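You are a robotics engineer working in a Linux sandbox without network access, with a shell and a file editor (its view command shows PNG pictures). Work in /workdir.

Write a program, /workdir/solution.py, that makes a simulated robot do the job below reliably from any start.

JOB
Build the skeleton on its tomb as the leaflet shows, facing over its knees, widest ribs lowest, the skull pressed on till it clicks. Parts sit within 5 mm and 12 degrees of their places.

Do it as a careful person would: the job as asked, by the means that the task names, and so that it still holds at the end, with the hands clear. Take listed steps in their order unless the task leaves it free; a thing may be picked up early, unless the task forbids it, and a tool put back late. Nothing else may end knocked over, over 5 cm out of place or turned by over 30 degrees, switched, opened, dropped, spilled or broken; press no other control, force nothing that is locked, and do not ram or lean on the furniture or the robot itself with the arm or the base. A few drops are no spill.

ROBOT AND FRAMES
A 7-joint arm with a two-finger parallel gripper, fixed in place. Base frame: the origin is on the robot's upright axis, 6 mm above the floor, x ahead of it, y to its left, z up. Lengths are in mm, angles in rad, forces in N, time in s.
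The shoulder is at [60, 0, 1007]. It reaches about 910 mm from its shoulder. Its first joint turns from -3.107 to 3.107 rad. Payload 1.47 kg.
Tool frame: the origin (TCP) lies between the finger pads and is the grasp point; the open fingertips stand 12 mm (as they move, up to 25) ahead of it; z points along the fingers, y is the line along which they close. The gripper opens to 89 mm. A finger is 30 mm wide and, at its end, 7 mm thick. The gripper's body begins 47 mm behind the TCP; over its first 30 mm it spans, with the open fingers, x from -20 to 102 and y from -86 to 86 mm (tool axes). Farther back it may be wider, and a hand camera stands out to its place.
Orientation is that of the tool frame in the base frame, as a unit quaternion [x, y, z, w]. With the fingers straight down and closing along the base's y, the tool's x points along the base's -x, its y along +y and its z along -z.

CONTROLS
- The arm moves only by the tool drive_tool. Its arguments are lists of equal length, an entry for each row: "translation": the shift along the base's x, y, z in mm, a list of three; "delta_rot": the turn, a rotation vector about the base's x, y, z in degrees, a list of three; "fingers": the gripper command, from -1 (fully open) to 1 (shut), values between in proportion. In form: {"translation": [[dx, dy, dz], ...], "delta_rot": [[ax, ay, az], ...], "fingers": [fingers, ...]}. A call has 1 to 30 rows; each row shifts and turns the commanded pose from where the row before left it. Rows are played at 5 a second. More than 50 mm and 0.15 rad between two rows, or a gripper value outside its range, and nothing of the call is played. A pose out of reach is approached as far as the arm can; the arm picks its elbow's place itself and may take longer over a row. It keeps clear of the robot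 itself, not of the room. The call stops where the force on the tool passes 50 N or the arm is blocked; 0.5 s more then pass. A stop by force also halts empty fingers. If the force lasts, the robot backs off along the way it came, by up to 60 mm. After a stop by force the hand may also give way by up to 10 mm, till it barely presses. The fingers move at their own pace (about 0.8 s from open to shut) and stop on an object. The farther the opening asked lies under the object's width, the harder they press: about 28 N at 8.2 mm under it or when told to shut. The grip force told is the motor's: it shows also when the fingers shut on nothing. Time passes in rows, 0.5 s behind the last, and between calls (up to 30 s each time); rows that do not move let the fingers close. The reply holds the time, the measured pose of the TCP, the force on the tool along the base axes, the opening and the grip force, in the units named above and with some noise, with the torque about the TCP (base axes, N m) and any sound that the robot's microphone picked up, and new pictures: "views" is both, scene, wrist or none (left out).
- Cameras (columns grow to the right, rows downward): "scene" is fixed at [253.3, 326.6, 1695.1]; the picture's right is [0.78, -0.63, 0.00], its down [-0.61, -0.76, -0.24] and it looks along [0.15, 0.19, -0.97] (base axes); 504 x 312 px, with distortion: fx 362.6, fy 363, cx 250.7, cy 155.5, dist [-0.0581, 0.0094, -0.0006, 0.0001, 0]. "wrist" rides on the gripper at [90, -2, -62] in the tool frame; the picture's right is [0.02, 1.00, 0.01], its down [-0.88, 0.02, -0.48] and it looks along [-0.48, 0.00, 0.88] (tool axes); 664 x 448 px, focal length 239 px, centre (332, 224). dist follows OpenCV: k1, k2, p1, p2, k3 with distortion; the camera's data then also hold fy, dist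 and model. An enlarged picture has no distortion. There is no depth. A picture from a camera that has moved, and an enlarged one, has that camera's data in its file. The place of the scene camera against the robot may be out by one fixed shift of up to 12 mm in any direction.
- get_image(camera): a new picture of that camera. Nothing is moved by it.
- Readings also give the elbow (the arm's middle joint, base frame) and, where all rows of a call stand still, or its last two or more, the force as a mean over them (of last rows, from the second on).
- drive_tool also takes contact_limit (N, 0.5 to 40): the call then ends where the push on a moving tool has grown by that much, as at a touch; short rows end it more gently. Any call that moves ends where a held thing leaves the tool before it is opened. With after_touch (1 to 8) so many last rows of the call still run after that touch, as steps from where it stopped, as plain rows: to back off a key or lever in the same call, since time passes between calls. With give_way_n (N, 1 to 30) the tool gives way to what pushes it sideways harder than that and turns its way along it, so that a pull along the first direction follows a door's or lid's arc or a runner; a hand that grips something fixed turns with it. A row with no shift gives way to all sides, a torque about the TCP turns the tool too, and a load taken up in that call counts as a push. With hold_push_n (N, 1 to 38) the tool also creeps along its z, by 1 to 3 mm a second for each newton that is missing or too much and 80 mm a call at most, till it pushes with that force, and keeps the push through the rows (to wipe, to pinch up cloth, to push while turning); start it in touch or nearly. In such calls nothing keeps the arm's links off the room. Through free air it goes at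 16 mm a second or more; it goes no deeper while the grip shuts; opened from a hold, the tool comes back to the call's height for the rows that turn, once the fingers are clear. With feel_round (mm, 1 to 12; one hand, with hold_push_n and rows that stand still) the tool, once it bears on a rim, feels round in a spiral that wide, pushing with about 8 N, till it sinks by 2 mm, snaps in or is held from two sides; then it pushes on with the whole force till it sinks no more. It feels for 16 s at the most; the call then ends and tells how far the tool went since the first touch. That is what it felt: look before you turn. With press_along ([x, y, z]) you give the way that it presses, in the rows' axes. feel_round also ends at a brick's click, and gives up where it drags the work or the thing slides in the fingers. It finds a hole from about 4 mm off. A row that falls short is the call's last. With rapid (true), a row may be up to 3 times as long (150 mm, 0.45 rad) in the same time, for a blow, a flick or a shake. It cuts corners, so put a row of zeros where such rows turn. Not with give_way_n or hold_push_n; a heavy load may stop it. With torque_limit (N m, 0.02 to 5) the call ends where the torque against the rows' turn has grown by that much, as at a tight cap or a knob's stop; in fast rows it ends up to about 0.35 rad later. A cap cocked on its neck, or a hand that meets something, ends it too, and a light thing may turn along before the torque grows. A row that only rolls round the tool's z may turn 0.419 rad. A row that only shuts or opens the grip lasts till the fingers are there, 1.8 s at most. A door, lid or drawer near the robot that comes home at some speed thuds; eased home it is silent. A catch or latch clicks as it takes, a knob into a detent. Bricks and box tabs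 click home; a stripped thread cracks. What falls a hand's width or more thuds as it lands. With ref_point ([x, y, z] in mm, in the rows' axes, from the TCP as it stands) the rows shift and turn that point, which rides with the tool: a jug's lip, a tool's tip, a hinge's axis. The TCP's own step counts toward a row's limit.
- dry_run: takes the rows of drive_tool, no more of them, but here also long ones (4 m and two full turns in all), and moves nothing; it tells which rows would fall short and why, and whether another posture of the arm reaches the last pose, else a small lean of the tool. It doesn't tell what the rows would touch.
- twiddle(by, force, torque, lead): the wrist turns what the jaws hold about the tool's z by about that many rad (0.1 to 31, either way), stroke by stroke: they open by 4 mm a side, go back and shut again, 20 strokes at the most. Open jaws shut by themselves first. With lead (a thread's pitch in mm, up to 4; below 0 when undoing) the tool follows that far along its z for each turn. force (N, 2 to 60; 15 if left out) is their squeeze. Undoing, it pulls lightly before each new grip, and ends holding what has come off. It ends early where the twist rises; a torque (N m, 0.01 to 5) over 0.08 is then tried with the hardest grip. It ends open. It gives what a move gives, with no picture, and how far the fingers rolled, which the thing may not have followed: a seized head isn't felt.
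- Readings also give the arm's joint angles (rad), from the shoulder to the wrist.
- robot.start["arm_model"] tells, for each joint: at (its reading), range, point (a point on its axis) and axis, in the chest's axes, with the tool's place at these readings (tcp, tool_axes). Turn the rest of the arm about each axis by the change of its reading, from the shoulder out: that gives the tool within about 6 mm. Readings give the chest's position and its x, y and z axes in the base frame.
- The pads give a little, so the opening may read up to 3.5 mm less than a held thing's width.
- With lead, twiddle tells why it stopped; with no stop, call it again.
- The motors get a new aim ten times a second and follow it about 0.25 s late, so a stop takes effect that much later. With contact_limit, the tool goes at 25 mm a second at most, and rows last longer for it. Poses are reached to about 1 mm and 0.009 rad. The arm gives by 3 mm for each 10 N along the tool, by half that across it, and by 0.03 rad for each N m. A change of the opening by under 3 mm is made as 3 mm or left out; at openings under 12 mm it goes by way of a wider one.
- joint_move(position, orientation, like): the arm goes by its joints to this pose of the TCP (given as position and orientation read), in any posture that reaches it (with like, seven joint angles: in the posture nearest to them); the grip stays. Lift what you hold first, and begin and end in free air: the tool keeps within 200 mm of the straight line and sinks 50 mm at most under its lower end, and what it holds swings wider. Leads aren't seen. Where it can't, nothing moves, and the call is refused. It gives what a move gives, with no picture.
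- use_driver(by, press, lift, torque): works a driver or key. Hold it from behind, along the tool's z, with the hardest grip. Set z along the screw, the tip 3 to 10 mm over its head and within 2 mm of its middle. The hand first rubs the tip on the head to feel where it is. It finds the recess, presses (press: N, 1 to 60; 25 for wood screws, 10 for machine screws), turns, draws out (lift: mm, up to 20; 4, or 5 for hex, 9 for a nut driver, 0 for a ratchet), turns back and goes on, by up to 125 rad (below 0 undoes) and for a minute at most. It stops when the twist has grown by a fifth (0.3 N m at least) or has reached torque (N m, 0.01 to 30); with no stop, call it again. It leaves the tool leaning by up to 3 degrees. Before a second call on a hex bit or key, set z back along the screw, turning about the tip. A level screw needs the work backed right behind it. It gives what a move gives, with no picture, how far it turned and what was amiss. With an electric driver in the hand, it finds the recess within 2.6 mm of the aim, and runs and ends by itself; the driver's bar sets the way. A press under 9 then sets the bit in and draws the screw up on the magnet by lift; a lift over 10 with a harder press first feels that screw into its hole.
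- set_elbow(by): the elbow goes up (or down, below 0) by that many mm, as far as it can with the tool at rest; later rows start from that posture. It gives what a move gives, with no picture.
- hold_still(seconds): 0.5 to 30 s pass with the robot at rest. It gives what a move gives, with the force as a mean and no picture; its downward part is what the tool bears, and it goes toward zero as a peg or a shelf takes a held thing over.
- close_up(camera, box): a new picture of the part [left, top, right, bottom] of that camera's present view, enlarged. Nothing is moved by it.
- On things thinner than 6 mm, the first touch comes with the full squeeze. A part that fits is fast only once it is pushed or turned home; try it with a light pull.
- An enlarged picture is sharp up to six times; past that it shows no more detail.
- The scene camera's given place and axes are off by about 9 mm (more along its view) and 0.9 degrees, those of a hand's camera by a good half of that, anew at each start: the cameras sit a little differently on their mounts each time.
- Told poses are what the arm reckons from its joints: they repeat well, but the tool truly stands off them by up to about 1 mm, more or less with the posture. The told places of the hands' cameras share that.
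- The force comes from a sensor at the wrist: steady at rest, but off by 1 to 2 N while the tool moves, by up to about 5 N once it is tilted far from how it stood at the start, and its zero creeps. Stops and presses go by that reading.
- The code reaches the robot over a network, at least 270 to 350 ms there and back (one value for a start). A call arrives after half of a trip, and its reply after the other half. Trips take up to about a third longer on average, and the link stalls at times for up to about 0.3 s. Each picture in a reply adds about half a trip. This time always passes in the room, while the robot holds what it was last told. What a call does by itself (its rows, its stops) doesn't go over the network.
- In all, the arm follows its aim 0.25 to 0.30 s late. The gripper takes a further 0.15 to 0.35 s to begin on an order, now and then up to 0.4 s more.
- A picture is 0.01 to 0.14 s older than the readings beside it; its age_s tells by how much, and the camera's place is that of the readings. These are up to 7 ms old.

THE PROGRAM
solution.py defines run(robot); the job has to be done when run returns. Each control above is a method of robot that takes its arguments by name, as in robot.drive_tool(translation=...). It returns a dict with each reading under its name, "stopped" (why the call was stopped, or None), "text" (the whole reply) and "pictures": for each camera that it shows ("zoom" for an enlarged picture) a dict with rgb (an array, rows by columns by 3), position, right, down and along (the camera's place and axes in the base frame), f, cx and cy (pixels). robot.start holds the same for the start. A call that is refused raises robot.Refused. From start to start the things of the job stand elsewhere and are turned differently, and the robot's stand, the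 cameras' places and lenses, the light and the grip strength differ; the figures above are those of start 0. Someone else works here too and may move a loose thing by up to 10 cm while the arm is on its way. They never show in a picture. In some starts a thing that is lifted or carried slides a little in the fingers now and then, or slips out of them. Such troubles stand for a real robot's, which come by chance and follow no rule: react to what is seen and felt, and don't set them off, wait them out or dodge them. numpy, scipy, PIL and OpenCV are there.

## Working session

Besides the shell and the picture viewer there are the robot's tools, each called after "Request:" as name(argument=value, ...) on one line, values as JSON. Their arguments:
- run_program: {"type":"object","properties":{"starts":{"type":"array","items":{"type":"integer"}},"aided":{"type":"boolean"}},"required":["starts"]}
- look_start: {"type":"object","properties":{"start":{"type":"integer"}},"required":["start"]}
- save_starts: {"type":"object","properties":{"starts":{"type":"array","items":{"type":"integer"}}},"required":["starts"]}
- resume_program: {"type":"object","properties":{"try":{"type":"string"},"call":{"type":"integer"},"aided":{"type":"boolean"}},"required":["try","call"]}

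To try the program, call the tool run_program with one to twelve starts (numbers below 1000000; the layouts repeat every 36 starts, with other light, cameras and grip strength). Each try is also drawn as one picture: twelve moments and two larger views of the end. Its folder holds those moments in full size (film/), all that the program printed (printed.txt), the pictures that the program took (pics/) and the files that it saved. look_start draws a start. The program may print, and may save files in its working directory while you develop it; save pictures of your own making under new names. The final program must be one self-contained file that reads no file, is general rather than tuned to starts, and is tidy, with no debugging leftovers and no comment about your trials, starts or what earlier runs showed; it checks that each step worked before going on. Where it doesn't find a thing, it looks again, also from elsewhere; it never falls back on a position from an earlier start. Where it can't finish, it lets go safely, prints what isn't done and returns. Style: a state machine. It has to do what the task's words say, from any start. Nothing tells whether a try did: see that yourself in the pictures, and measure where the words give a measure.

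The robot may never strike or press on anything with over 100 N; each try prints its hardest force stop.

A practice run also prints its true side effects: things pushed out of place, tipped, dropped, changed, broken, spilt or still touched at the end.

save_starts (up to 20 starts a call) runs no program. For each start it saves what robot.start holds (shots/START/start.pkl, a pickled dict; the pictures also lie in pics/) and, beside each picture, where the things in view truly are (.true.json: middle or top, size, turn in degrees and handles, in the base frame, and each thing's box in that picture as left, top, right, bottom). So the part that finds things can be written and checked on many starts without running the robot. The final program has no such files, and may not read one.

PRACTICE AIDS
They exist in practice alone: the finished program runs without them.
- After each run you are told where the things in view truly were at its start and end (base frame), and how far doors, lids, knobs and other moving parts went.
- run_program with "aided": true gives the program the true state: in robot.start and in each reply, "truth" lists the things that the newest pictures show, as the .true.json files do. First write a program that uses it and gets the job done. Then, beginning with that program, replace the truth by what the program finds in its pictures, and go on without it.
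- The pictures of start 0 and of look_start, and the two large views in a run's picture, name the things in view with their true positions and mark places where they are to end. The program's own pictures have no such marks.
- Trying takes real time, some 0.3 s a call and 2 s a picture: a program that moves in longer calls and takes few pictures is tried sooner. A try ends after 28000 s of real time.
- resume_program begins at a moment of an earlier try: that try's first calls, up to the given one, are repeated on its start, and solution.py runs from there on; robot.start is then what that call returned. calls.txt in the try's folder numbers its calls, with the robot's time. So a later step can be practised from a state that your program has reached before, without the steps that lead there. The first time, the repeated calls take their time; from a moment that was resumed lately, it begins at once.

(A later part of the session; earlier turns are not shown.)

View /workdir/tmp/hook.jpg

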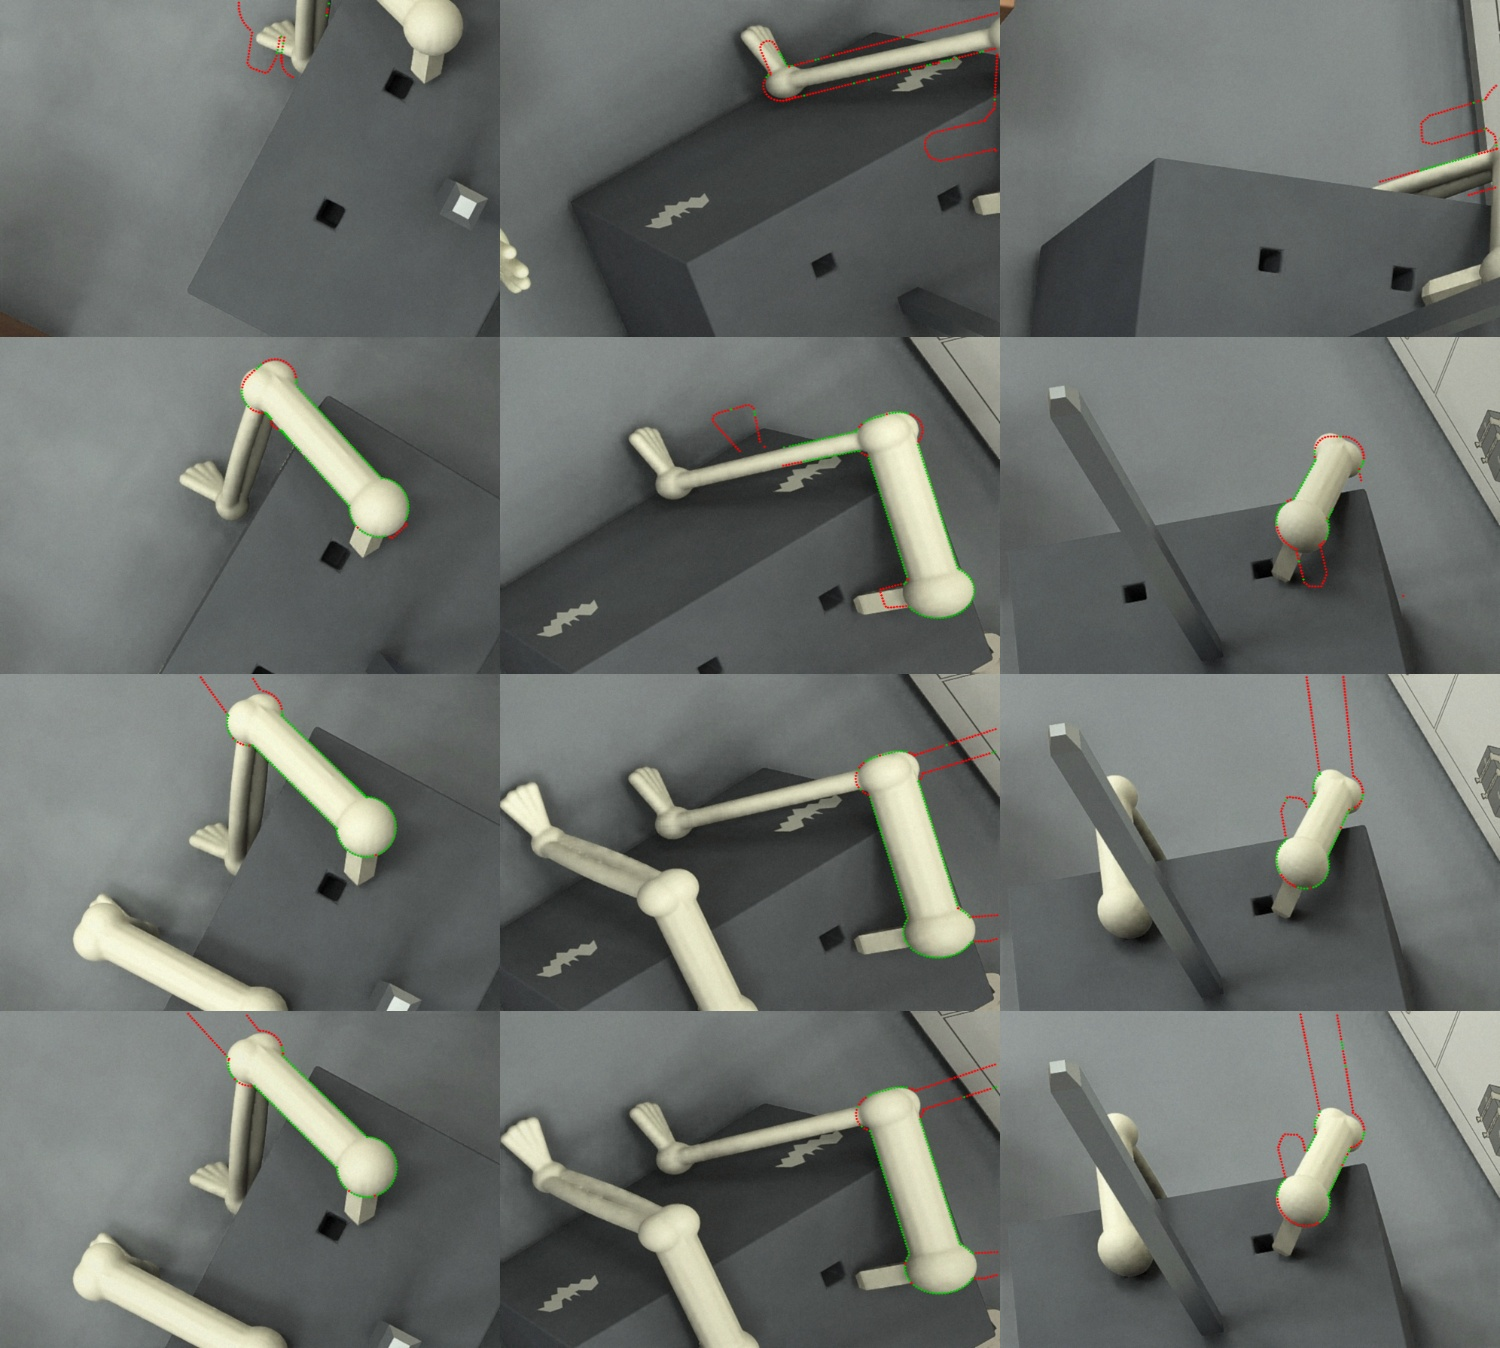

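```bash
cd /workdir && wc -l src/*.py && cat mk.sh && cat dev/ed.py && cat src/45_planner.py
```

```text
     8 src/00_about.py
   116 src/10_geometry.py
   120 src/20_shapes.py
   173 src/22_kit.py
   120 src/25_hand.py
   243 src/30_vision.py
   243 src/35_search.py
   130 src/40_scene.py
   435 src/45_planner.py
   168 src/50_arm.py
   170 src/60_survey.py
   446 src/70_builder.py
  2372 total
#!/bin/bash
# mk.sh [extra files]: build solution.py from src (+ dev extras)
cd /workdir; cat src/*.py "$@" > solution.py; python3 -m py_compile solution.py
def sub(f,a,b):
    import glob;f=glob.glob(f'/workdir/src/{f}*')[0] if '/' not in f else f
    s=open(f).read();assert a in s,(f,a);open(f,'w').write(s.replace(a,b))
def span(f,a,b,new):
    import glob;f=glob.glob(f'/workdir/src/{f}*')[0] if '/' not in f else f
    s=open(f).read();i=s.index(a);j=s.index(b,i+1) if b else len(s);open(f,'w').write(s[:i]+new+s[j:])
# ---------------------------------------------------------------- planning

HOVER = 55.0        # the hand waits this far from a grip
AIM_HEIGHT = 12.0   # a bone is lined up this far over the post or socket
PLAY = 11.0         # the fingers open this much wider than a bone
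LOOKOUT = 390.0     # the camera's height over the table when it looks round
EASY_REACH = 665.0  # the post must not be farther from the shoulder
NARROW = 6.0        # the hand feels its way where it has no more room than this
STEEPEST = 62.0     # the most that the hand leans
DOWN = turn("x", 180)


@dataclass(eq=False)
class Grip:
    """The tool's pose in a bone's frame, the width between the pads and the middle of the
    hold in the tool's frame."""
    tool: np.ndarray
    width: float
    middle: np.ndarray
    cost: float

    @property
    def opening(self):
        return min(self.width + PLAY, Arm.WIDEST)


@dataclass(eq=False)
class Goal:
    """Where a bone is to go, for a step of the leaflet or for the meantime. It slides so far down the post
    or into a socket."""
    pose: np.ndarray
    step: int = None
    slide: float = 0.0
    cost: float = 0.0

    @property
    def retreat(self):
        return max(self.slide + AIM_HEIGHT, HOVER)


@dataclass
class Plan:
    bone: Body
    grip: Grip
    goal: Goal
    pick_swivel: float
    place_swivel: float
    aside: float
    cost: float


@dataclass
class Stretch:
    """A part of a way: the tool's poses, the joints along it, and how near it comes to anything."""
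    tools: list
    joints: list
    gap: float


def cheapest(options):
    return min(filter(None, options), key=lambda option: option.cost, default=None)


def raised(tool, height):
    return shift(z=height) @ tool


def drawn_back(tool, length):
    return tool @ shift(z=-length)


def lifted_off(tool):
    return [drawn_back(raised(tool, 5), share * HOVER) for share in (0, 0.25, 0.5, 1)]


def aiming(tool, goal, aside):
    """The tool over its place, and so far aside that the camera sees past the bone."""
    return pose((goal.slide + AIM_HEIGHT) * UP - aside * unit(tool[:3, 0] * (1, 1, 0))) @ tool


def grips(bone, table):
    """The ways to take a bone from above as it lies, with the fingertips as deep as its seat and the table let them."""
    skin, upward = bone.shape.skin() * bone.scale, bone.pose[2, :3]
    for hold, side, angle in itertools.product(bone.shape.holds, (1, -1), range(0, 360, 5)):
        across = side * unit(np.array(hold.line, float))
        if abs(across @ upward) < 0.14:
            across = unit(across - (across @ upward) * upward)
        sideways = unit(np.cross(UP if abs(across[2]) < 0.9 else Y, across))
        axes = np.c_[sideways, across, np.cross(sideways, across)]
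        held = pose(np.array(hold.point) * bone.scale, axes) @ turn("y", angle)
        lying = shift(z=-table) @ bone.pose @ held
        if lean_of(lying @ DOWN) > STEEPEST or abs(lying[2, 1]) > 0.45:
            continue
        local = apply(inv(held), skin)
        x, y, z = local[np.abs(local[:, 1]) < hold.span].T
        on_line = max(np.ptp(y[np.hypot(x, z) < 4.0]), THINNEST * bone.scale)
        floors = np.array([lying[2], held[2] if lean_of(held @ DOWN) <= STEEPEST and hold.point[2] > 0 else lying[2]])
        unseen = 3 * (1 - held[:3, :3] @ unit(np.array([0.76, 0, -0.65])) @ bone.shape.best_seen_from)
        for along in (0, -5, 5, -9, 9) + (-12, 12) * bone.shape.pegged:
            room = floors[:, 3] - along * floors[:, 0] - np.abs(floors[:, :2]) @ (15.5, (on_line + PLAY) / 2 + 8)
            deepest = min(hold.depth, ((room - 1.3) / -floors[:, 2]).min())
            for depth in np.arange(deepest, 1.8 if bone.shape.pegged else 3.0, -3.0):
                covered = y[(np.abs(x + along) < 15.5) & (z < depth + 0.5) & (z > depth - 41)]
                width = max(np.ptp(covered), THINNEST * bone.scale)
                if width < min(on_line + 2.5, Arm.WIDEST - 4):
                    middle = np.array([along, 0, tip_reach(width) - depth])
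                    yield Grip(held @ shift(y=(covered.min() + covered.max()) / 2) @ pose(-middle), width, middle,
                               hold.cost + unseen + 4 / (15.5 - abs(along)) + 6 / depth)


def better_attitudes(bone):
    """The attitudes to put a bone down in: a limb on its side, another bone as it lies or more upright."""
    if bone.shape.pegged:
        flat = "xy".index(bone.shape.tumbles_about)
        tipped = [bone.pose @ turn("yx"[flat], angle) for angle in (0, 90, -90)]
        return [attitude for attitude in tipped if abs(attitude[2, flat]) > 0.95] or [bone.pose]
    axis = unit(np.cross(bone.pose[:3, 2], UP)) if lean_of(bone.pose) < 160 else bone.pose[:3, 0]
    return [turn_about(bone.position, angle * axis) @ bone.pose
            for angle in np.unique(np.minimum((0, 56, 90, 120), round(lean_of(bone.pose))))]


class Planner:
    """Finds grips, postures and ways that keep clear of the scene, less the given bodies."""

    def __init__(self, arm, scene, *without, reserved=np.zeros((0, 3))):
        self.model, self.scene, self.mount = arm.model, scene, arm.mount
        self.body = body_boxes(arm.mount[:3, 3])
        self.known = np.r_[scene.points(*without, clutter=False), reserved]
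        self.everything = cKDTree(np.r_[self.known, scene.clutter])

    def gaps(self, points, tool, *openings):
        """How far the pads, and how far the rest of the hand, are from the points and the table."""
        local, fingers = apply(inv(tool), points), swept_boxes(openings)
        pads, links, body = (min(gap_to_boxes(local, boxes), lowest_corner(tool, boxes) - self.scene.table)
                             for boxes in (fingers[::5], np.delete(fingers, (0, 5), 0), self.body))
        return pads, min(links, body - 2.5)

    def gap_to(self, points):
        """How far the points are from everything."""
        return self.everything.query(points, distance_upper_bound=100)[0].min()

    def tightness(self, tool, opening):
        """What it costs to have the hand at a pose: endless if it touches something known."""
        pads, rest = self.gaps(self.known, tool, opening)
        if min(pads, rest) < 1.1:
            return np.inf
        rough = self.gaps(self.scene.clutter, tool, opening)[1]
        return 0.12 * max(8 - rest, 0) + 0.3 * max(8 - rough, 0)

    def shut_in(self, tool, opening):
        """Whether the hand can leave a pose neither upward nor along its own axis."""
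        return all(worst(self.tightness(leave(tool, length), opening) for length in range(20, 161, 20)) == np.inf
                   for leave in (raised, drawn_back))

    def forearm_gap(self, joints):
        points = self.model.forward(joints)[1]
        spine = np.r_[np.linspace(points[3], points[5], 10), np.linspace(points[5], points[6], 3)[:2]]
        return self.gap_to(spine) - 60

    def posture(self, *tools):
        """The cost of passing through the poses and the least swivel of the elbow for it. A wrist
        that is about straight is the last resort."""
        for bend, swivel in itertools.product((0.42, -1.2), (0.0, 0.7, -0.7, 1.1, -1.1, 1.35, -1.35, 1.5, -1.5)):
            rolls = []
            for tool in tools:
                joints = self.model.solve(tool, swivel, 0.3)
                if joints is None or joints[5] < bend or self.forearm_gap(joints) < 10:
                    break
                rolls.append(joints[6])
            if len(rolls) == len(tools) and np.ptp(rolls) < 1.0:
                return 0.8 * abs(swivel) + 6 * (bend < 0), swivel
        return np.inf, None

    def taking(self, bone, grip):
        """The cost of a pick, and the swivel for it."""
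        tool = bone.pose @ grip.tool
        hover = drawn_back(tool, HOVER)
        cost = worst(self.tightness(between(tool, hover, share), grip.opening) for share in (0, 0.25, 0.5, 1))
        if cost == np.inf or self.gaps(bone.skin(), tool, grip.width)[1] < 1:
            return np.inf, None
        if any(min(self.gaps(bone.skin(), between(tool, hover, share), grip.opening)) < 1 for share in (0.2, 0.4, 0.7)):
            return np.inf, None
        strain, swivel = self.posture(tool, hover)
        return (np.inf, None) if swivel is None or self.shut_in(hover, grip.opening) else (cost + strain, swivel)

    def placing(self, bone, grip, goal):
        """The cost of putting a bone at a goal, the swivel for it and how far aside to aim from."""
        tool = goal.pose @ grip.tool
        tools = [raised(tool, height) for height in np.arange(0, goal.slide + AIM_HEIGHT + 12, 12)]
        tools += [drawn_back(tool, share * goal.retreat) for share in (0.3, 1.0)]
        cost = worst(self.tightness(passed, grip.opening - 4) for passed in tools)
        eye, skin = apply(grip.tool, self.mount[:3, 3]), bone.shape.skin() * bone.scale
        shadow = eye + (skin - eye) * (skin[:, 2].min() - AIM_HEIGHT - eye[2]) / np.minimum(skin[:, 2:] - eye[2], -1)
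        for aside in (np.clip((shadow @ unit(eye * (1, 1, 0))).max() + 14, 15, 50), 0.0) if cost < np.inf else ():
            aim = aiming(tool, goal, aside)
            load = apply(aim @ inv(grip.tool), skin[::3])
            if self.tightness(aim, grip.width) < np.inf and (not aside or self.gap_to(load) > 6):
                strain, swivel = self.posture(tool, aim, tools[-1])
                if strain < np.inf and not self.shut_in(tools[-1], grip.opening):
                    blind = bone.shape.pegged and self.hidden(goal.pose[:3, 3], apply(aim, self.mount[:3, 3]), 4)
                    return cost + strain + (aside == 0) + 3 * blind, swivel, aside
        return np.inf, None, None

    def plan(self, bone, goals, failed=()):
        """The best way to take a bone to one of the goals, unlike the failed grips if possible, or None."""
        options, table = [], self.scene.table
        for grip in grips(bone, table):
            cost = grip.cost + lean_of(bone.pose @ grip.tool @ DOWN) ** 2 / 4000
            cost += 2 * sum(norm(rotation_between(grip.tool, other.tool)) < 15 for other in failed)
            fingers = finger_boxes(grip.opening - 4)
            for goal in goals:
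                tool = goal.pose @ grip.tool
                if lean_of(tool @ DOWN) <= STEEPEST and lowest_corner(tool, fingers) > table:
                    care = 15 if bone.shape is VERTEBRA and goal.slide else 1  # it rolls unless it falls flat
                    options.append((cost + goal.cost + care * lean_of(tool @ DOWN) ** 2 / 4000, grip, goal))
        best, picks, rivals = None, {}, 0
        for cost, grip, goal in sorted(options, key=lambda option: option[0]):
            if best and (cost > best.cost - 0.2 or rivals > 400):
                break
            if grip not in picks:
                picks[grip] = self.taking(bone, grip)
            cost += picks[grip][0]
            if cost < (best.cost if best else np.inf):
                rivals += best is not None
                more, swivel, aside = self.placing(bone, grip, goal)
                if cost + more < (best.cost if best else np.inf):
                    best = Plan(bone, grip, goal, picks[grip][1], swivel, aside, cost + more)
        return best

    def free_goals(self, bone, attitudes, heights=(0,)):
        """Goals on clear parts of the table in easy reach, for a bone in any of the attitudes."""
        scene, chart = self.scene, self.scene.chart
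        free = np.minimum(chart.distances(np.r_[self.everything.data, scene.leg_room()]), scene.inland + 10)
        merit = np.minimum(free, 100) - 0.15 * np.abs(self.model.reach(chart.grid) - 500)
        merit -= 0.03 * norm(chart.grid - bone.middle, axis=2)
        goals = []
        for rank in range(2):
            spot = chart.peak(merit)
            merit[norm(chart.grid - spot, axis=2) < 60] = -np.inf
            for attitude, yaw, height in itertools.product(attitudes, range(-135, 181, 45), heights):
                goals.append(Goal(resting(bone, turn("z", yaw) @ attitude, spot + height * UP),
                                  cost=lean_of(attitude) / 10 + rank + abs(yaw) / 300 + height / 4))
        return goals

    def holder_goals(self, bone):
        """Goals for a limb in those sockets of the holder where it has room."""
        holder, skin = self.scene.holder, bone.shape.skin()
        places = [holder.pose @ standing(mouth * bone.scale, yaw)
                  for mouth in HOLDER_SOCKETS for yaw in range(0, 360, 90)]
        above_peg = skin[(skin[:, 2] > 3) | (norm(skin, axis=1) > 20)] * bone.scale
        return [Goal(place, slide=PEG_LENGTH * bone.scale) for place in places
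                if bone.shape.pegged and self.gap_to(apply(raised(place, 3), above_peg)) > 4]

    def plan_aside(self, bone, final_goals, failed):
        """A plan to put a limb into the holder, else a bone on the table, if possible so that it can go on."""
        in_holder = self.holder_goals(bone)
        on_table = self.free_goals(bone, better_attitudes(bone), (0,) if bone.shape.pegged else (0, 5, 13))
        for goals, onward in ((list(in_holder), final_goals), (on_table, final_goals + in_holder)):
            plans = []
            while len(plans) < 16 and (plan := self.plan(bone, goals, failed)):
                righted = lean_of(plan.goal.pose) < lean_of(bone.pose) - 20 and not bone.shape.pegged
                if righted or self.plan(bone.at(plan.goal.pose), onward):
                    return plan
                plans.append(plan)
                goals.remove(plan.goal)
        return cheapest(plans)

    def tomb_move(self):
        """The least move that brings the tomb in easy reach with room for its legs: the tool at
        the post before and after."""
        scene, tomb = self.scene, self.scene.tomb
        post = tomb.point(POST)
        farthest = max(EASY_REACH - 10, self.model.reach(post) - 38)
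        foot = tomb.skin()[TOMB.skin()[:, 2] < 1]
        bulk = np.vstack([foot] + [scene.built(step).skin() for step in scene.placed])[::2]
        room, all_things, fixed = scene.leg_room()[::3], flat_tree(self.everything.data), flat_tree(scene.fixtures())
        margin = min(6, flat_gap(all_things, bulk))
        moves = itertools.product(range(-90, 91, 10), range(-90, 91, 10), range(-81, 82, 9))
        for x, y, yaw in sorted(moves, key=lambda move: (np.hypot(*move[:2]) / 45) ** 4 + (move[2] / 30) ** 4):
            way = np.array([x, y, 0])
            motions = [standing(post + share * way, share * yaw) @ pose(-post) for share in (1, 0.7, 0.4)]
            if (self.model.reach(post + way) > farthest or flat_gap(fixed, apply(motions[0], room)) < 12
                    or scene.edge_distance(apply(motions[0], bulk)).min() < 5
                    or any(flat_gap(all_things, apply(motion, bulk)) < margin for motion in motions)):
                continue
            for side in (0, 180, 90, 270):
                tool = hand_pose(post - 20 * UP, yaw_of(tomb.pose) + side)
                tools = (tool, motions[0] @ tool, raised(tool, HOVER), raised(motions[0] @ tool, HOVER))
                if self.posture(*tools)[0] == 0 and worst(self.tightness(passed, 30) for passed in tools) < 0.5:
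                    return tools[:2]
        return None

    def way_out(self):
        """A chart of how hard it is to bring a bone from each cell into the open and in easy reach."""
        scene, chart = self.scene, self.scene.chart
        things = self.everything.data
        free = np.minimum.reduce([chart.distances(things[things[:, 2] > scene.table + 25]),
                                  2.5 * chart.distances(things) + 8, scene.inland])
        effort = 3 * np.maximum(90 - free, 0) + 0.6 * np.maximum(np.abs(self.model.reach(chart.grid) - 500) - 50, 0)
        toll = chart.grain * (0.2 + (20 / np.maximum(free, 4)) ** 2)
        for rank in (1, 2) * 50:
            neighbours = ndimage.minimum_filter(effort, footprint=ndimage.generate_binary_structure(2, rank))
            effort = np.minimum(effort, neighbours + toll)
        return effort

    def touches(self, bone, on_top, dice):
        """Poses of the shut fingers on top of a bone or low behind it, and the ways in which they can move it."""
        skin, ways = bone.skin(), np.c_[circle(24), np.zeros(24)]
        around = flat_tree(skin).query_ball_point(skin[:, :2], 5)
        tops = skin[[point[2] > skin[near, 2].max() - 0.5 for point, near in zip(skin, around)]]
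        for _ in range(4000):
            tilt, roll = dice.choice((0, 0, 20, -20, 40, -40, 60, -60), 2)
            attitude, way = hand_pose((0, 0, 0), dice.uniform(0, 360), tilt) @ turn("x", roll), dice.choice(ways)
            slope, behind = attitude[2, :2], skin[np.argmin(skin @ way)]
            lowest = np.where(np.abs(slope) > 0.01, -np.sign(slope), dice.uniform(-0.7, 0.7, 2)) * (14, 6)
            point = dice.choice(tops) if on_top else np.r_[(behind - 18 * way)[:2], skin[:, 2].min() + 4]
            tool = pose(point) @ attitude @ pose(-np.r_[lowest, tip_reach(0)])
            if (lean_of(tool @ DOWN) <= STEEPEST and self.can_stroke(tool)
                    and all(min(self.gaps(skin, passed, 0)) > 1 for passed in lifted_off(tool))):
                yield tool, ways if on_top else [way]

    def can_stroke(self, *tools):
        """Whether the shut fingers can pass through the poses and be lifted off the last."""
        return (worst(self.tightness(passed, 0) for passed in [tools[-1]] + lifted_off(tools[-1])) < 1
                and self.posture(*tools, lifted_off(tools[0])[-1])[0] < np.inf
                and not self.shut_in(lifted_off(tools[-1])[-1], 0))

    def nudge(self, bone, on_top, dice):
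        """A stroke of the shut fingers that drags or pushes a bone into the open: its first and last pose."""
        effort, skin, strokes = self.way_out(), bone.skin()[::5], []
        for start, ways in itertools.islice(self.touches(bone, on_top, dice), 30 if on_top else 200):
            for way in ways:
                moves = np.arange(0, 121, 6)[:, None] * way
                efforts = [pick(effort, self.scene.chart.cells(skin + move)).mean() for move in moves]
                for count, move in enumerate(moves, 0 if on_top else -2):
                    end = pose(move) @ start
                    if (count > 0 and efforts[count] > min(efforts[:count]) + 5) or self.tightness(end, 0) >= 1:
                        break
                    if count > 1:
                        strokes.append((efforts[count] + count + lean_of(start @ DOWN) / 5, start, end))
        strokes.sort(key=lambda stroke: stroke[0])
        return next((stroke[1:] for stroke in strokes if self.can_stroke(*stroke[1:])), None)

    def clearance(self, tool, openings, load):
        """How far the hand, between the openings, and its load (points in the tool's frame) are from everything."""
        gap = min(self.gaps(self.everything.data, tool, *openings))
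        if len(load):
            points = apply(tool, load)
            gap = min(gap, self.everything.query(points, distance_upper_bound=30)[0].min(),
                      points[:, 2].min() - self.scene.table)
        return gap

    def ramp(self, tool, other, solve, level, openings, load):
        """A clear way from a pose to a level: up, aslant or back along the hand or, with a load, toward the
        other pose and then down. None if the level is out of reach."""
        rise, outward = level - tool[2, 3], heading(self.model.bearing(tool[:3, 3]))
        ways = [[tool, pose(max(rise, 0) * UP + length * outward) @ tool]
                for length in (0, -40, 40, -80, 100, -140, -200)]
        ways.append([tool, drawn_back(tool, max(rise, 0) / max(-tool[2, 2], 0.4))])
        if len(load) and rise < -30:
            sides = [pose(length * heading(bearing_of((other - tool)[:3, 3]) + off)) @ tool
                     for length in (60, 100, 140) for off in (0, 35, -35)]
            ways = [[tool, side, raised(side, rise)] for side in sides
                    if min(self.clearance(raised(side, share * rise), openings, load) for share in (1, 0.7, 0.4)) > 15]
        best = None
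        for way in ways:
            joints = [solve(corner) for corner in way[1:]]
            if all(angles is not None for angles in joints):
                passed = [between(one, next_one, share) for one, next_one in zip(way, way[1:])
                          for share in np.linspace(0, 1, int(distance(one, next_one) / 15) + 2)[1:]]
                gap = min(self.clearance(place, openings, load) for place in passed)
                if best is None or gap > max(best.gap, 0) + 1:
                    best = Stretch(way, joints, gap)
                if gap > NARROW:
                    break
        return best

    def across(self, start, end, steps, straight):
        """The poses at the steps of the joints, with the TCP on a straight line if that is asked for and in reach."""
        tools = [start] + [self.model.forward(step)[0] for step in steps[1:-1]] + [end]
        line = [pose(point, tool[:3, :3]) for point, tool in zip(np.linspace(start, end, len(steps))[:, :3, 3], tools)]
        return line if straight and all(self.model.follow(*pair) is not None for pair in zip(line, steps)) else tools

    def route(self, start, joints, end, swivel, openings, load):
        """The lowest clear way from pose to pose, so that a bone has not far to fall, while the fingers go from
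        the first opening to the second. Gives the stretches from the start to a level, across, and from the end."""
        best, floor = None, min(start[2, 3], end[2, 3])
        lowest, wanted = (floor, 15) if len(load) else (max(floor, self.scene.table + 150), 22)
        for level in np.arange(lowest, max(lowest, self.scene.table + 420) + 1, 25):
            up = self.ramp(start, end, lambda tool: self.model.follow(tool, joints), level, openings, load)
            down = self.ramp(end, start, lambda tool: self.model.solve(tool, swivel), level, openings[1:], load)
            if up and down:
                count = int((np.abs(down.joints[-1] - up.joints[-1]) * (30, 30, 15, 20, 12, 15, 8)).max()) + 2
                steps = np.linspace(up.joints[-1], down.joints[-1], count)
                tools = self.across(up.tools[-1], down.tools[-1], steps, len(load) > 0)
                gap = min(*(self.forearm_gap(step) + wanted - 10 for step in steps),
                          *(self.clearance(tool, (0, *openings), load) for tool in tools))
                spare = min(up.gap - 1, down.gap - 1, gap - NARROW, gap / wanted - 1)
                if best is None or spare > best[0]:
                    best = spare, up, Stretch(tools, steps, gap), down
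                if spare > 0:
                    break
        if best is None:
            raise Setback("the arm has no way there")
        return best[1:]

    def hidden(self, point, eye, radius):
        """Whether something stands between the eye and a thing of that radius at a point."""
        sight = point + unit(eye - point) * np.arange(2.3 * radius, min(norm(eye - point), 300), radius / 2.5)[:, None]
        return self.everything.query(sight, distance_upper_bound=radius)[0].min() < radius

    def in_view(self, point, tool):
        x, y, z = apply(inv(tool @ self.mount), point)
        return abs(x) < 0.9 * z and -0.65 * z < y < 0.2 * z

    def lookout(self, point, eyes):
        """A high pose from which the camera sees a point, from another side than the given eyes did, or None."""
        sides = [UP] + [unit(heading(angle) + slope * UP) for slope in (2.2, 1.15) for angle in range(0, 360, 30)]

        def cost(side):
            repeats = sum(np.exp(6 * (side @ unit(eye - point) - 1)) for eye in eyes)
            blocked = sum(self.hidden(point, point + LOOKOUT * side, size) for size in (8, 25))
            return 2 * repeats + 1.5 * blocked - side[2]

        for side in sorted(sides, key=cost):
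            eye = point + side * (self.scene.table + LOOKOUT - point[2]) / side[2]
            for twist, tilt in itertools.product((0, 70, -70, 125, -125), (30, 10, 50)):
                tool = hand_pose((0, 0, 0), self.model.bearing(eye) + twist, tilt)
                tool[:3, 3] = eye - apply(tool, self.mount[:3, 3])
                if (self.in_view(point, tool) and self.clearance(tool, (0, Arm.WIDEST), ()) > 20
                        and self.model.solve(tool, leeway=0.3) is not None):
                    return tool
        return None
```

```bash
cd /workdir && cat src/50_arm.py
```

```text
# ---------------------------------------------------------------- the robot's controls

class Setback(Exception):
    """A step did not work out."""


def camera_pose(picture):
    axes = np.array([picture["right"], picture["down"], picture["along"]], float).T
    return pose(picture["position"], Rotation.from_matrix(axes).as_matrix())


class Arm:
    """Moves the tool through the scene and takes pictures with the hand camera."""

    WIDEST = 88.9

    def __init__(self, robot, scene):
        self.robot, self.scene = robot, scene
        self.model = Kinematics(robot.start)
        self.fingers = -1.0
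        self.held = None  # the bone in the fingers, in the tool's frame
        self.clicked = False  # the skull has clicked home and not popped off since
        self.note(robot.start)
        self.aim, self.unloaded = self.tool, self.force
        self.lens = robot.start["pictures"]["wrist"]
        self.mount = inv(self.tool) @ camera_pose(self.lens)
        self.correction = np.eye(4)

    def note(self, reply):
        self.tool = pose(reply["position"], Rotation.from_quat(reply["orientation"]).as_matrix())
        self.joints = np.array(reply["joint angles"], float)
        self.opening = float(reply["opening"])
        self.force = np.array(reply.get("mean force", reply["force"]), float)
        heard = str(reply.get("heard"))
        self.clicked = (self.clicked or "click" in heard or "snap" in heard) and "pop" not in heard
        if "left the tool" in str(reply.get("stopped")):
            self.held = None
        return reply

    @property
    def push(self):
        """The force on the tool, less what was read when it bore nothing."""
        return self.force - self.unloaded

    def drive(self, *targets, stride=40.0, still=2, **options):
        """Move straight from pose to pose, stride mm in a row. Tells whether it got there."""
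        rows, start = [], self.aim
        for target in targets:
            way, twist = target[:3, 3] - self.aim[:3, 3], rotation_between(self.aim, target)
            count = int(np.ceil(max(norm(way) / stride, norm(twist) / 8.0, 1e-3)))
            rows += [np.r_[way, twist] / count] * count
            self.aim = target
        rows = np.array(rows + [np.zeros(6)] * still)
        for batch in np.array_split(rows, -(-len(rows) // 30)):
            reply = self.note(self.robot.drive_tool(
                translation=batch[:, :3].tolist(), delta_rot=batch[:, 3:].tolist(),
                fingers=[self.fingers] * len(batch), **options))
            if reply["stopped"] or any("out of reach" in key for key in reply):
                along = unit(self.aim[:3, 3] - start[:3, 3])
                on_line = pose(along * (along @ (self.tool - self.aim)[:3, 3])) @ self.aim
                touched = "row's line" in str(reply["stopped"]) and alike(on_line, self.tool, 1.8, 3)
                self.aim = on_line if touched else self.tool
                return False
        return True

    def settle(self, target):
        """Go to a pose in free air; the moves that follow make up for how far the tool stands off it."""
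        self.drive(target, stride=8)
        self.aim = self.tool

    def creep(self, target, stride, limit=7):
        """Go gently toward a pose, on past passing touches. Tells how far the tool stays short of it."""
        way = unit((target - self.tool)[:3, 3])
        for _ in range(5):
            before = self.tool
            if self.drive(target, stride=stride, contact_limit=limit) or way @ (self.tool - before)[:3, 3] < 0.7:
                break
        return way @ (target - self.tool)[:3, 3]

    def ease(self, height):
        """Go up or down a little, giving way to what pushes the tool sideways."""
        sideways = np.clip(0.4 * self.push[:2], -1.5, 1.5)
        return self.drive(shift(*sideways, height) @ self.aim, stride=max(1.3, abs(height) / 2))

    def draw_out(self):
        """Lift a peg out of its socket without taking the socket along, or else go back down."""
        start = self.aim
        for attempt in range(16):
            sticks = self.push[2] < -2.5
            if self.tool[2, 3] > start[2, 3] + 17 and not sticks:
                return True
            self.ease(-2.5 if sticks else 3 if attempt < 2 else 5)
        self.drive(start, stride=2)
        return False

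    def set_opening(self, opening):
        """Ask for an opening; the fingers go there during the next rows."""
        self.fingers = float(np.clip(1 - 2 * opening / self.WIDEST, -1, 1))

    def move_fingers(self, opening):
        self.set_opening(opening)
        self.drive(still=6)

    def move_joints(self, tools, joints):
        """Go by the joints to the last of the poses, in the given posture; failing that, go through the poses."""
        try:
            reply = self.note(self.robot.joint_move(
                position=tools[-1][:3, 3].tolist(), like=joints.tolist(),
                orientation=Rotation.from_matrix(tools[-1][:3, :3]).as_quat().tolist()))
        except self.robot.Refused:
            return self.drive(*tools, still=0)
        self.aim = self.tool if reply["stopped"] else tools[-1]
        return not reply["stopped"]

    def pace(self, gap):
        """How to drive past things that are so far away."""
        return {"stride": 20 if self.held else 35} if gap > NARROW else {"stride": 5, "contact_limit": 8}

    def carry_through(self, tools, joints, gap):
        """Go slowly through the poses, then bring the elbow round in steps so small that the tool stays put."""
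        if not self.drive(*tools, still=0, **self.pace(gap / 2)):
            return False
        postures = np.linspace(self.joints, joints, int(abs(self.joints[2] - joints[2]) / 0.16 + 1.3))
        return all(self.move_joints(tools[-1:], posture) for posture in postures[1:])

    def cross(self, stretch):
        """Go along a stretch part by part: by the joints, if the hand is empty and has room."""
        gently = self.held or stretch.gap <= 2 * NARROW
        count = int(np.ptp(stretch.joints[:, :6], axis=0).max() / (0.4 if gently else 1.2)) + 1
        for part in np.array_split(np.arange(1, len(stretch.tools)), count):
            way = stretch.tools[part[0]:part[-1] + 1], stretch.joints[part[-1]]
            if not (self.carry_through(*way, stretch.gap) if gently else self.move_joints(*way)):
                return False
        return True

    def travel(self, target, swivel=0.0):
        """Go to a pose by a clear way, or feel along a narrow one, and arrive with the given swivel of the elbow."""
        load = self.held.skin()[::3] if self.held else ()
        openings = self.opening, self.opening if self.held else (1 - self.fingers) * self.WIDEST / 2
        up, across, down = Planner(self, self.scene).route(self.aim, self.joints, target, swivel, openings, load)
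        if not (self.drive(*up.tools[1:], still=0, **self.pace(up.gap)) and self.cross(across)
                and self.drive(*down.tools[-2::-1], still=3, **self.pace(down.gap))):
            lost = len(load) and not self.held
            raise Setback("the bone has slipped out" if lost else "the hand was stopped on its way")
        self.aim = self.tool

    def view(self, picture):
        told = camera_pose(picture)
        return View(picture, told @ self.correction, told @ inv(self.mount), self.opening)

    def calibrate(self, pictures, tools):
        mount = np.mean([inv(tool) @ camera_pose(picture) for picture, tool in zip(pictures, tools)], 0)
        self.mount = pose(mount[:3, 3], Rotation.from_matrix(mount[:3, :3]).as_matrix())
        self.correction = camera_correction([self.view(picture) for picture in pictures])

    def look(self, points, margin=10.0):
        """An enlarged picture of the part of the view that holds the points, and a margin in mm."""
        local = apply(inv(self.tool @ self.mount @ self.correction), points)
        depth = np.maximum(local[:, 2:], 20.0)
        size = np.array(self.lens["rgb"].shape[1::-1], float)
        low = np.maximum(self.lens["f"] * ((local[:, :2] - margin) / depth).min(0) + size / 2, 0)
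        high = np.minimum(self.lens["f"] * ((local[:, :2] + margin) / depth).max(0) + size / 2, size)
        half = size / 2 * np.clip(((high - low) / size).max(), 1 / 6, 1)
        middle = np.clip((low + high) / 2, half, size - half)
        reply = self.robot.close_up(camera="wrist", box=np.r_[middle - half, middle + half].tolist())
        return self.view(reply["pictures"]["zoom"])
```

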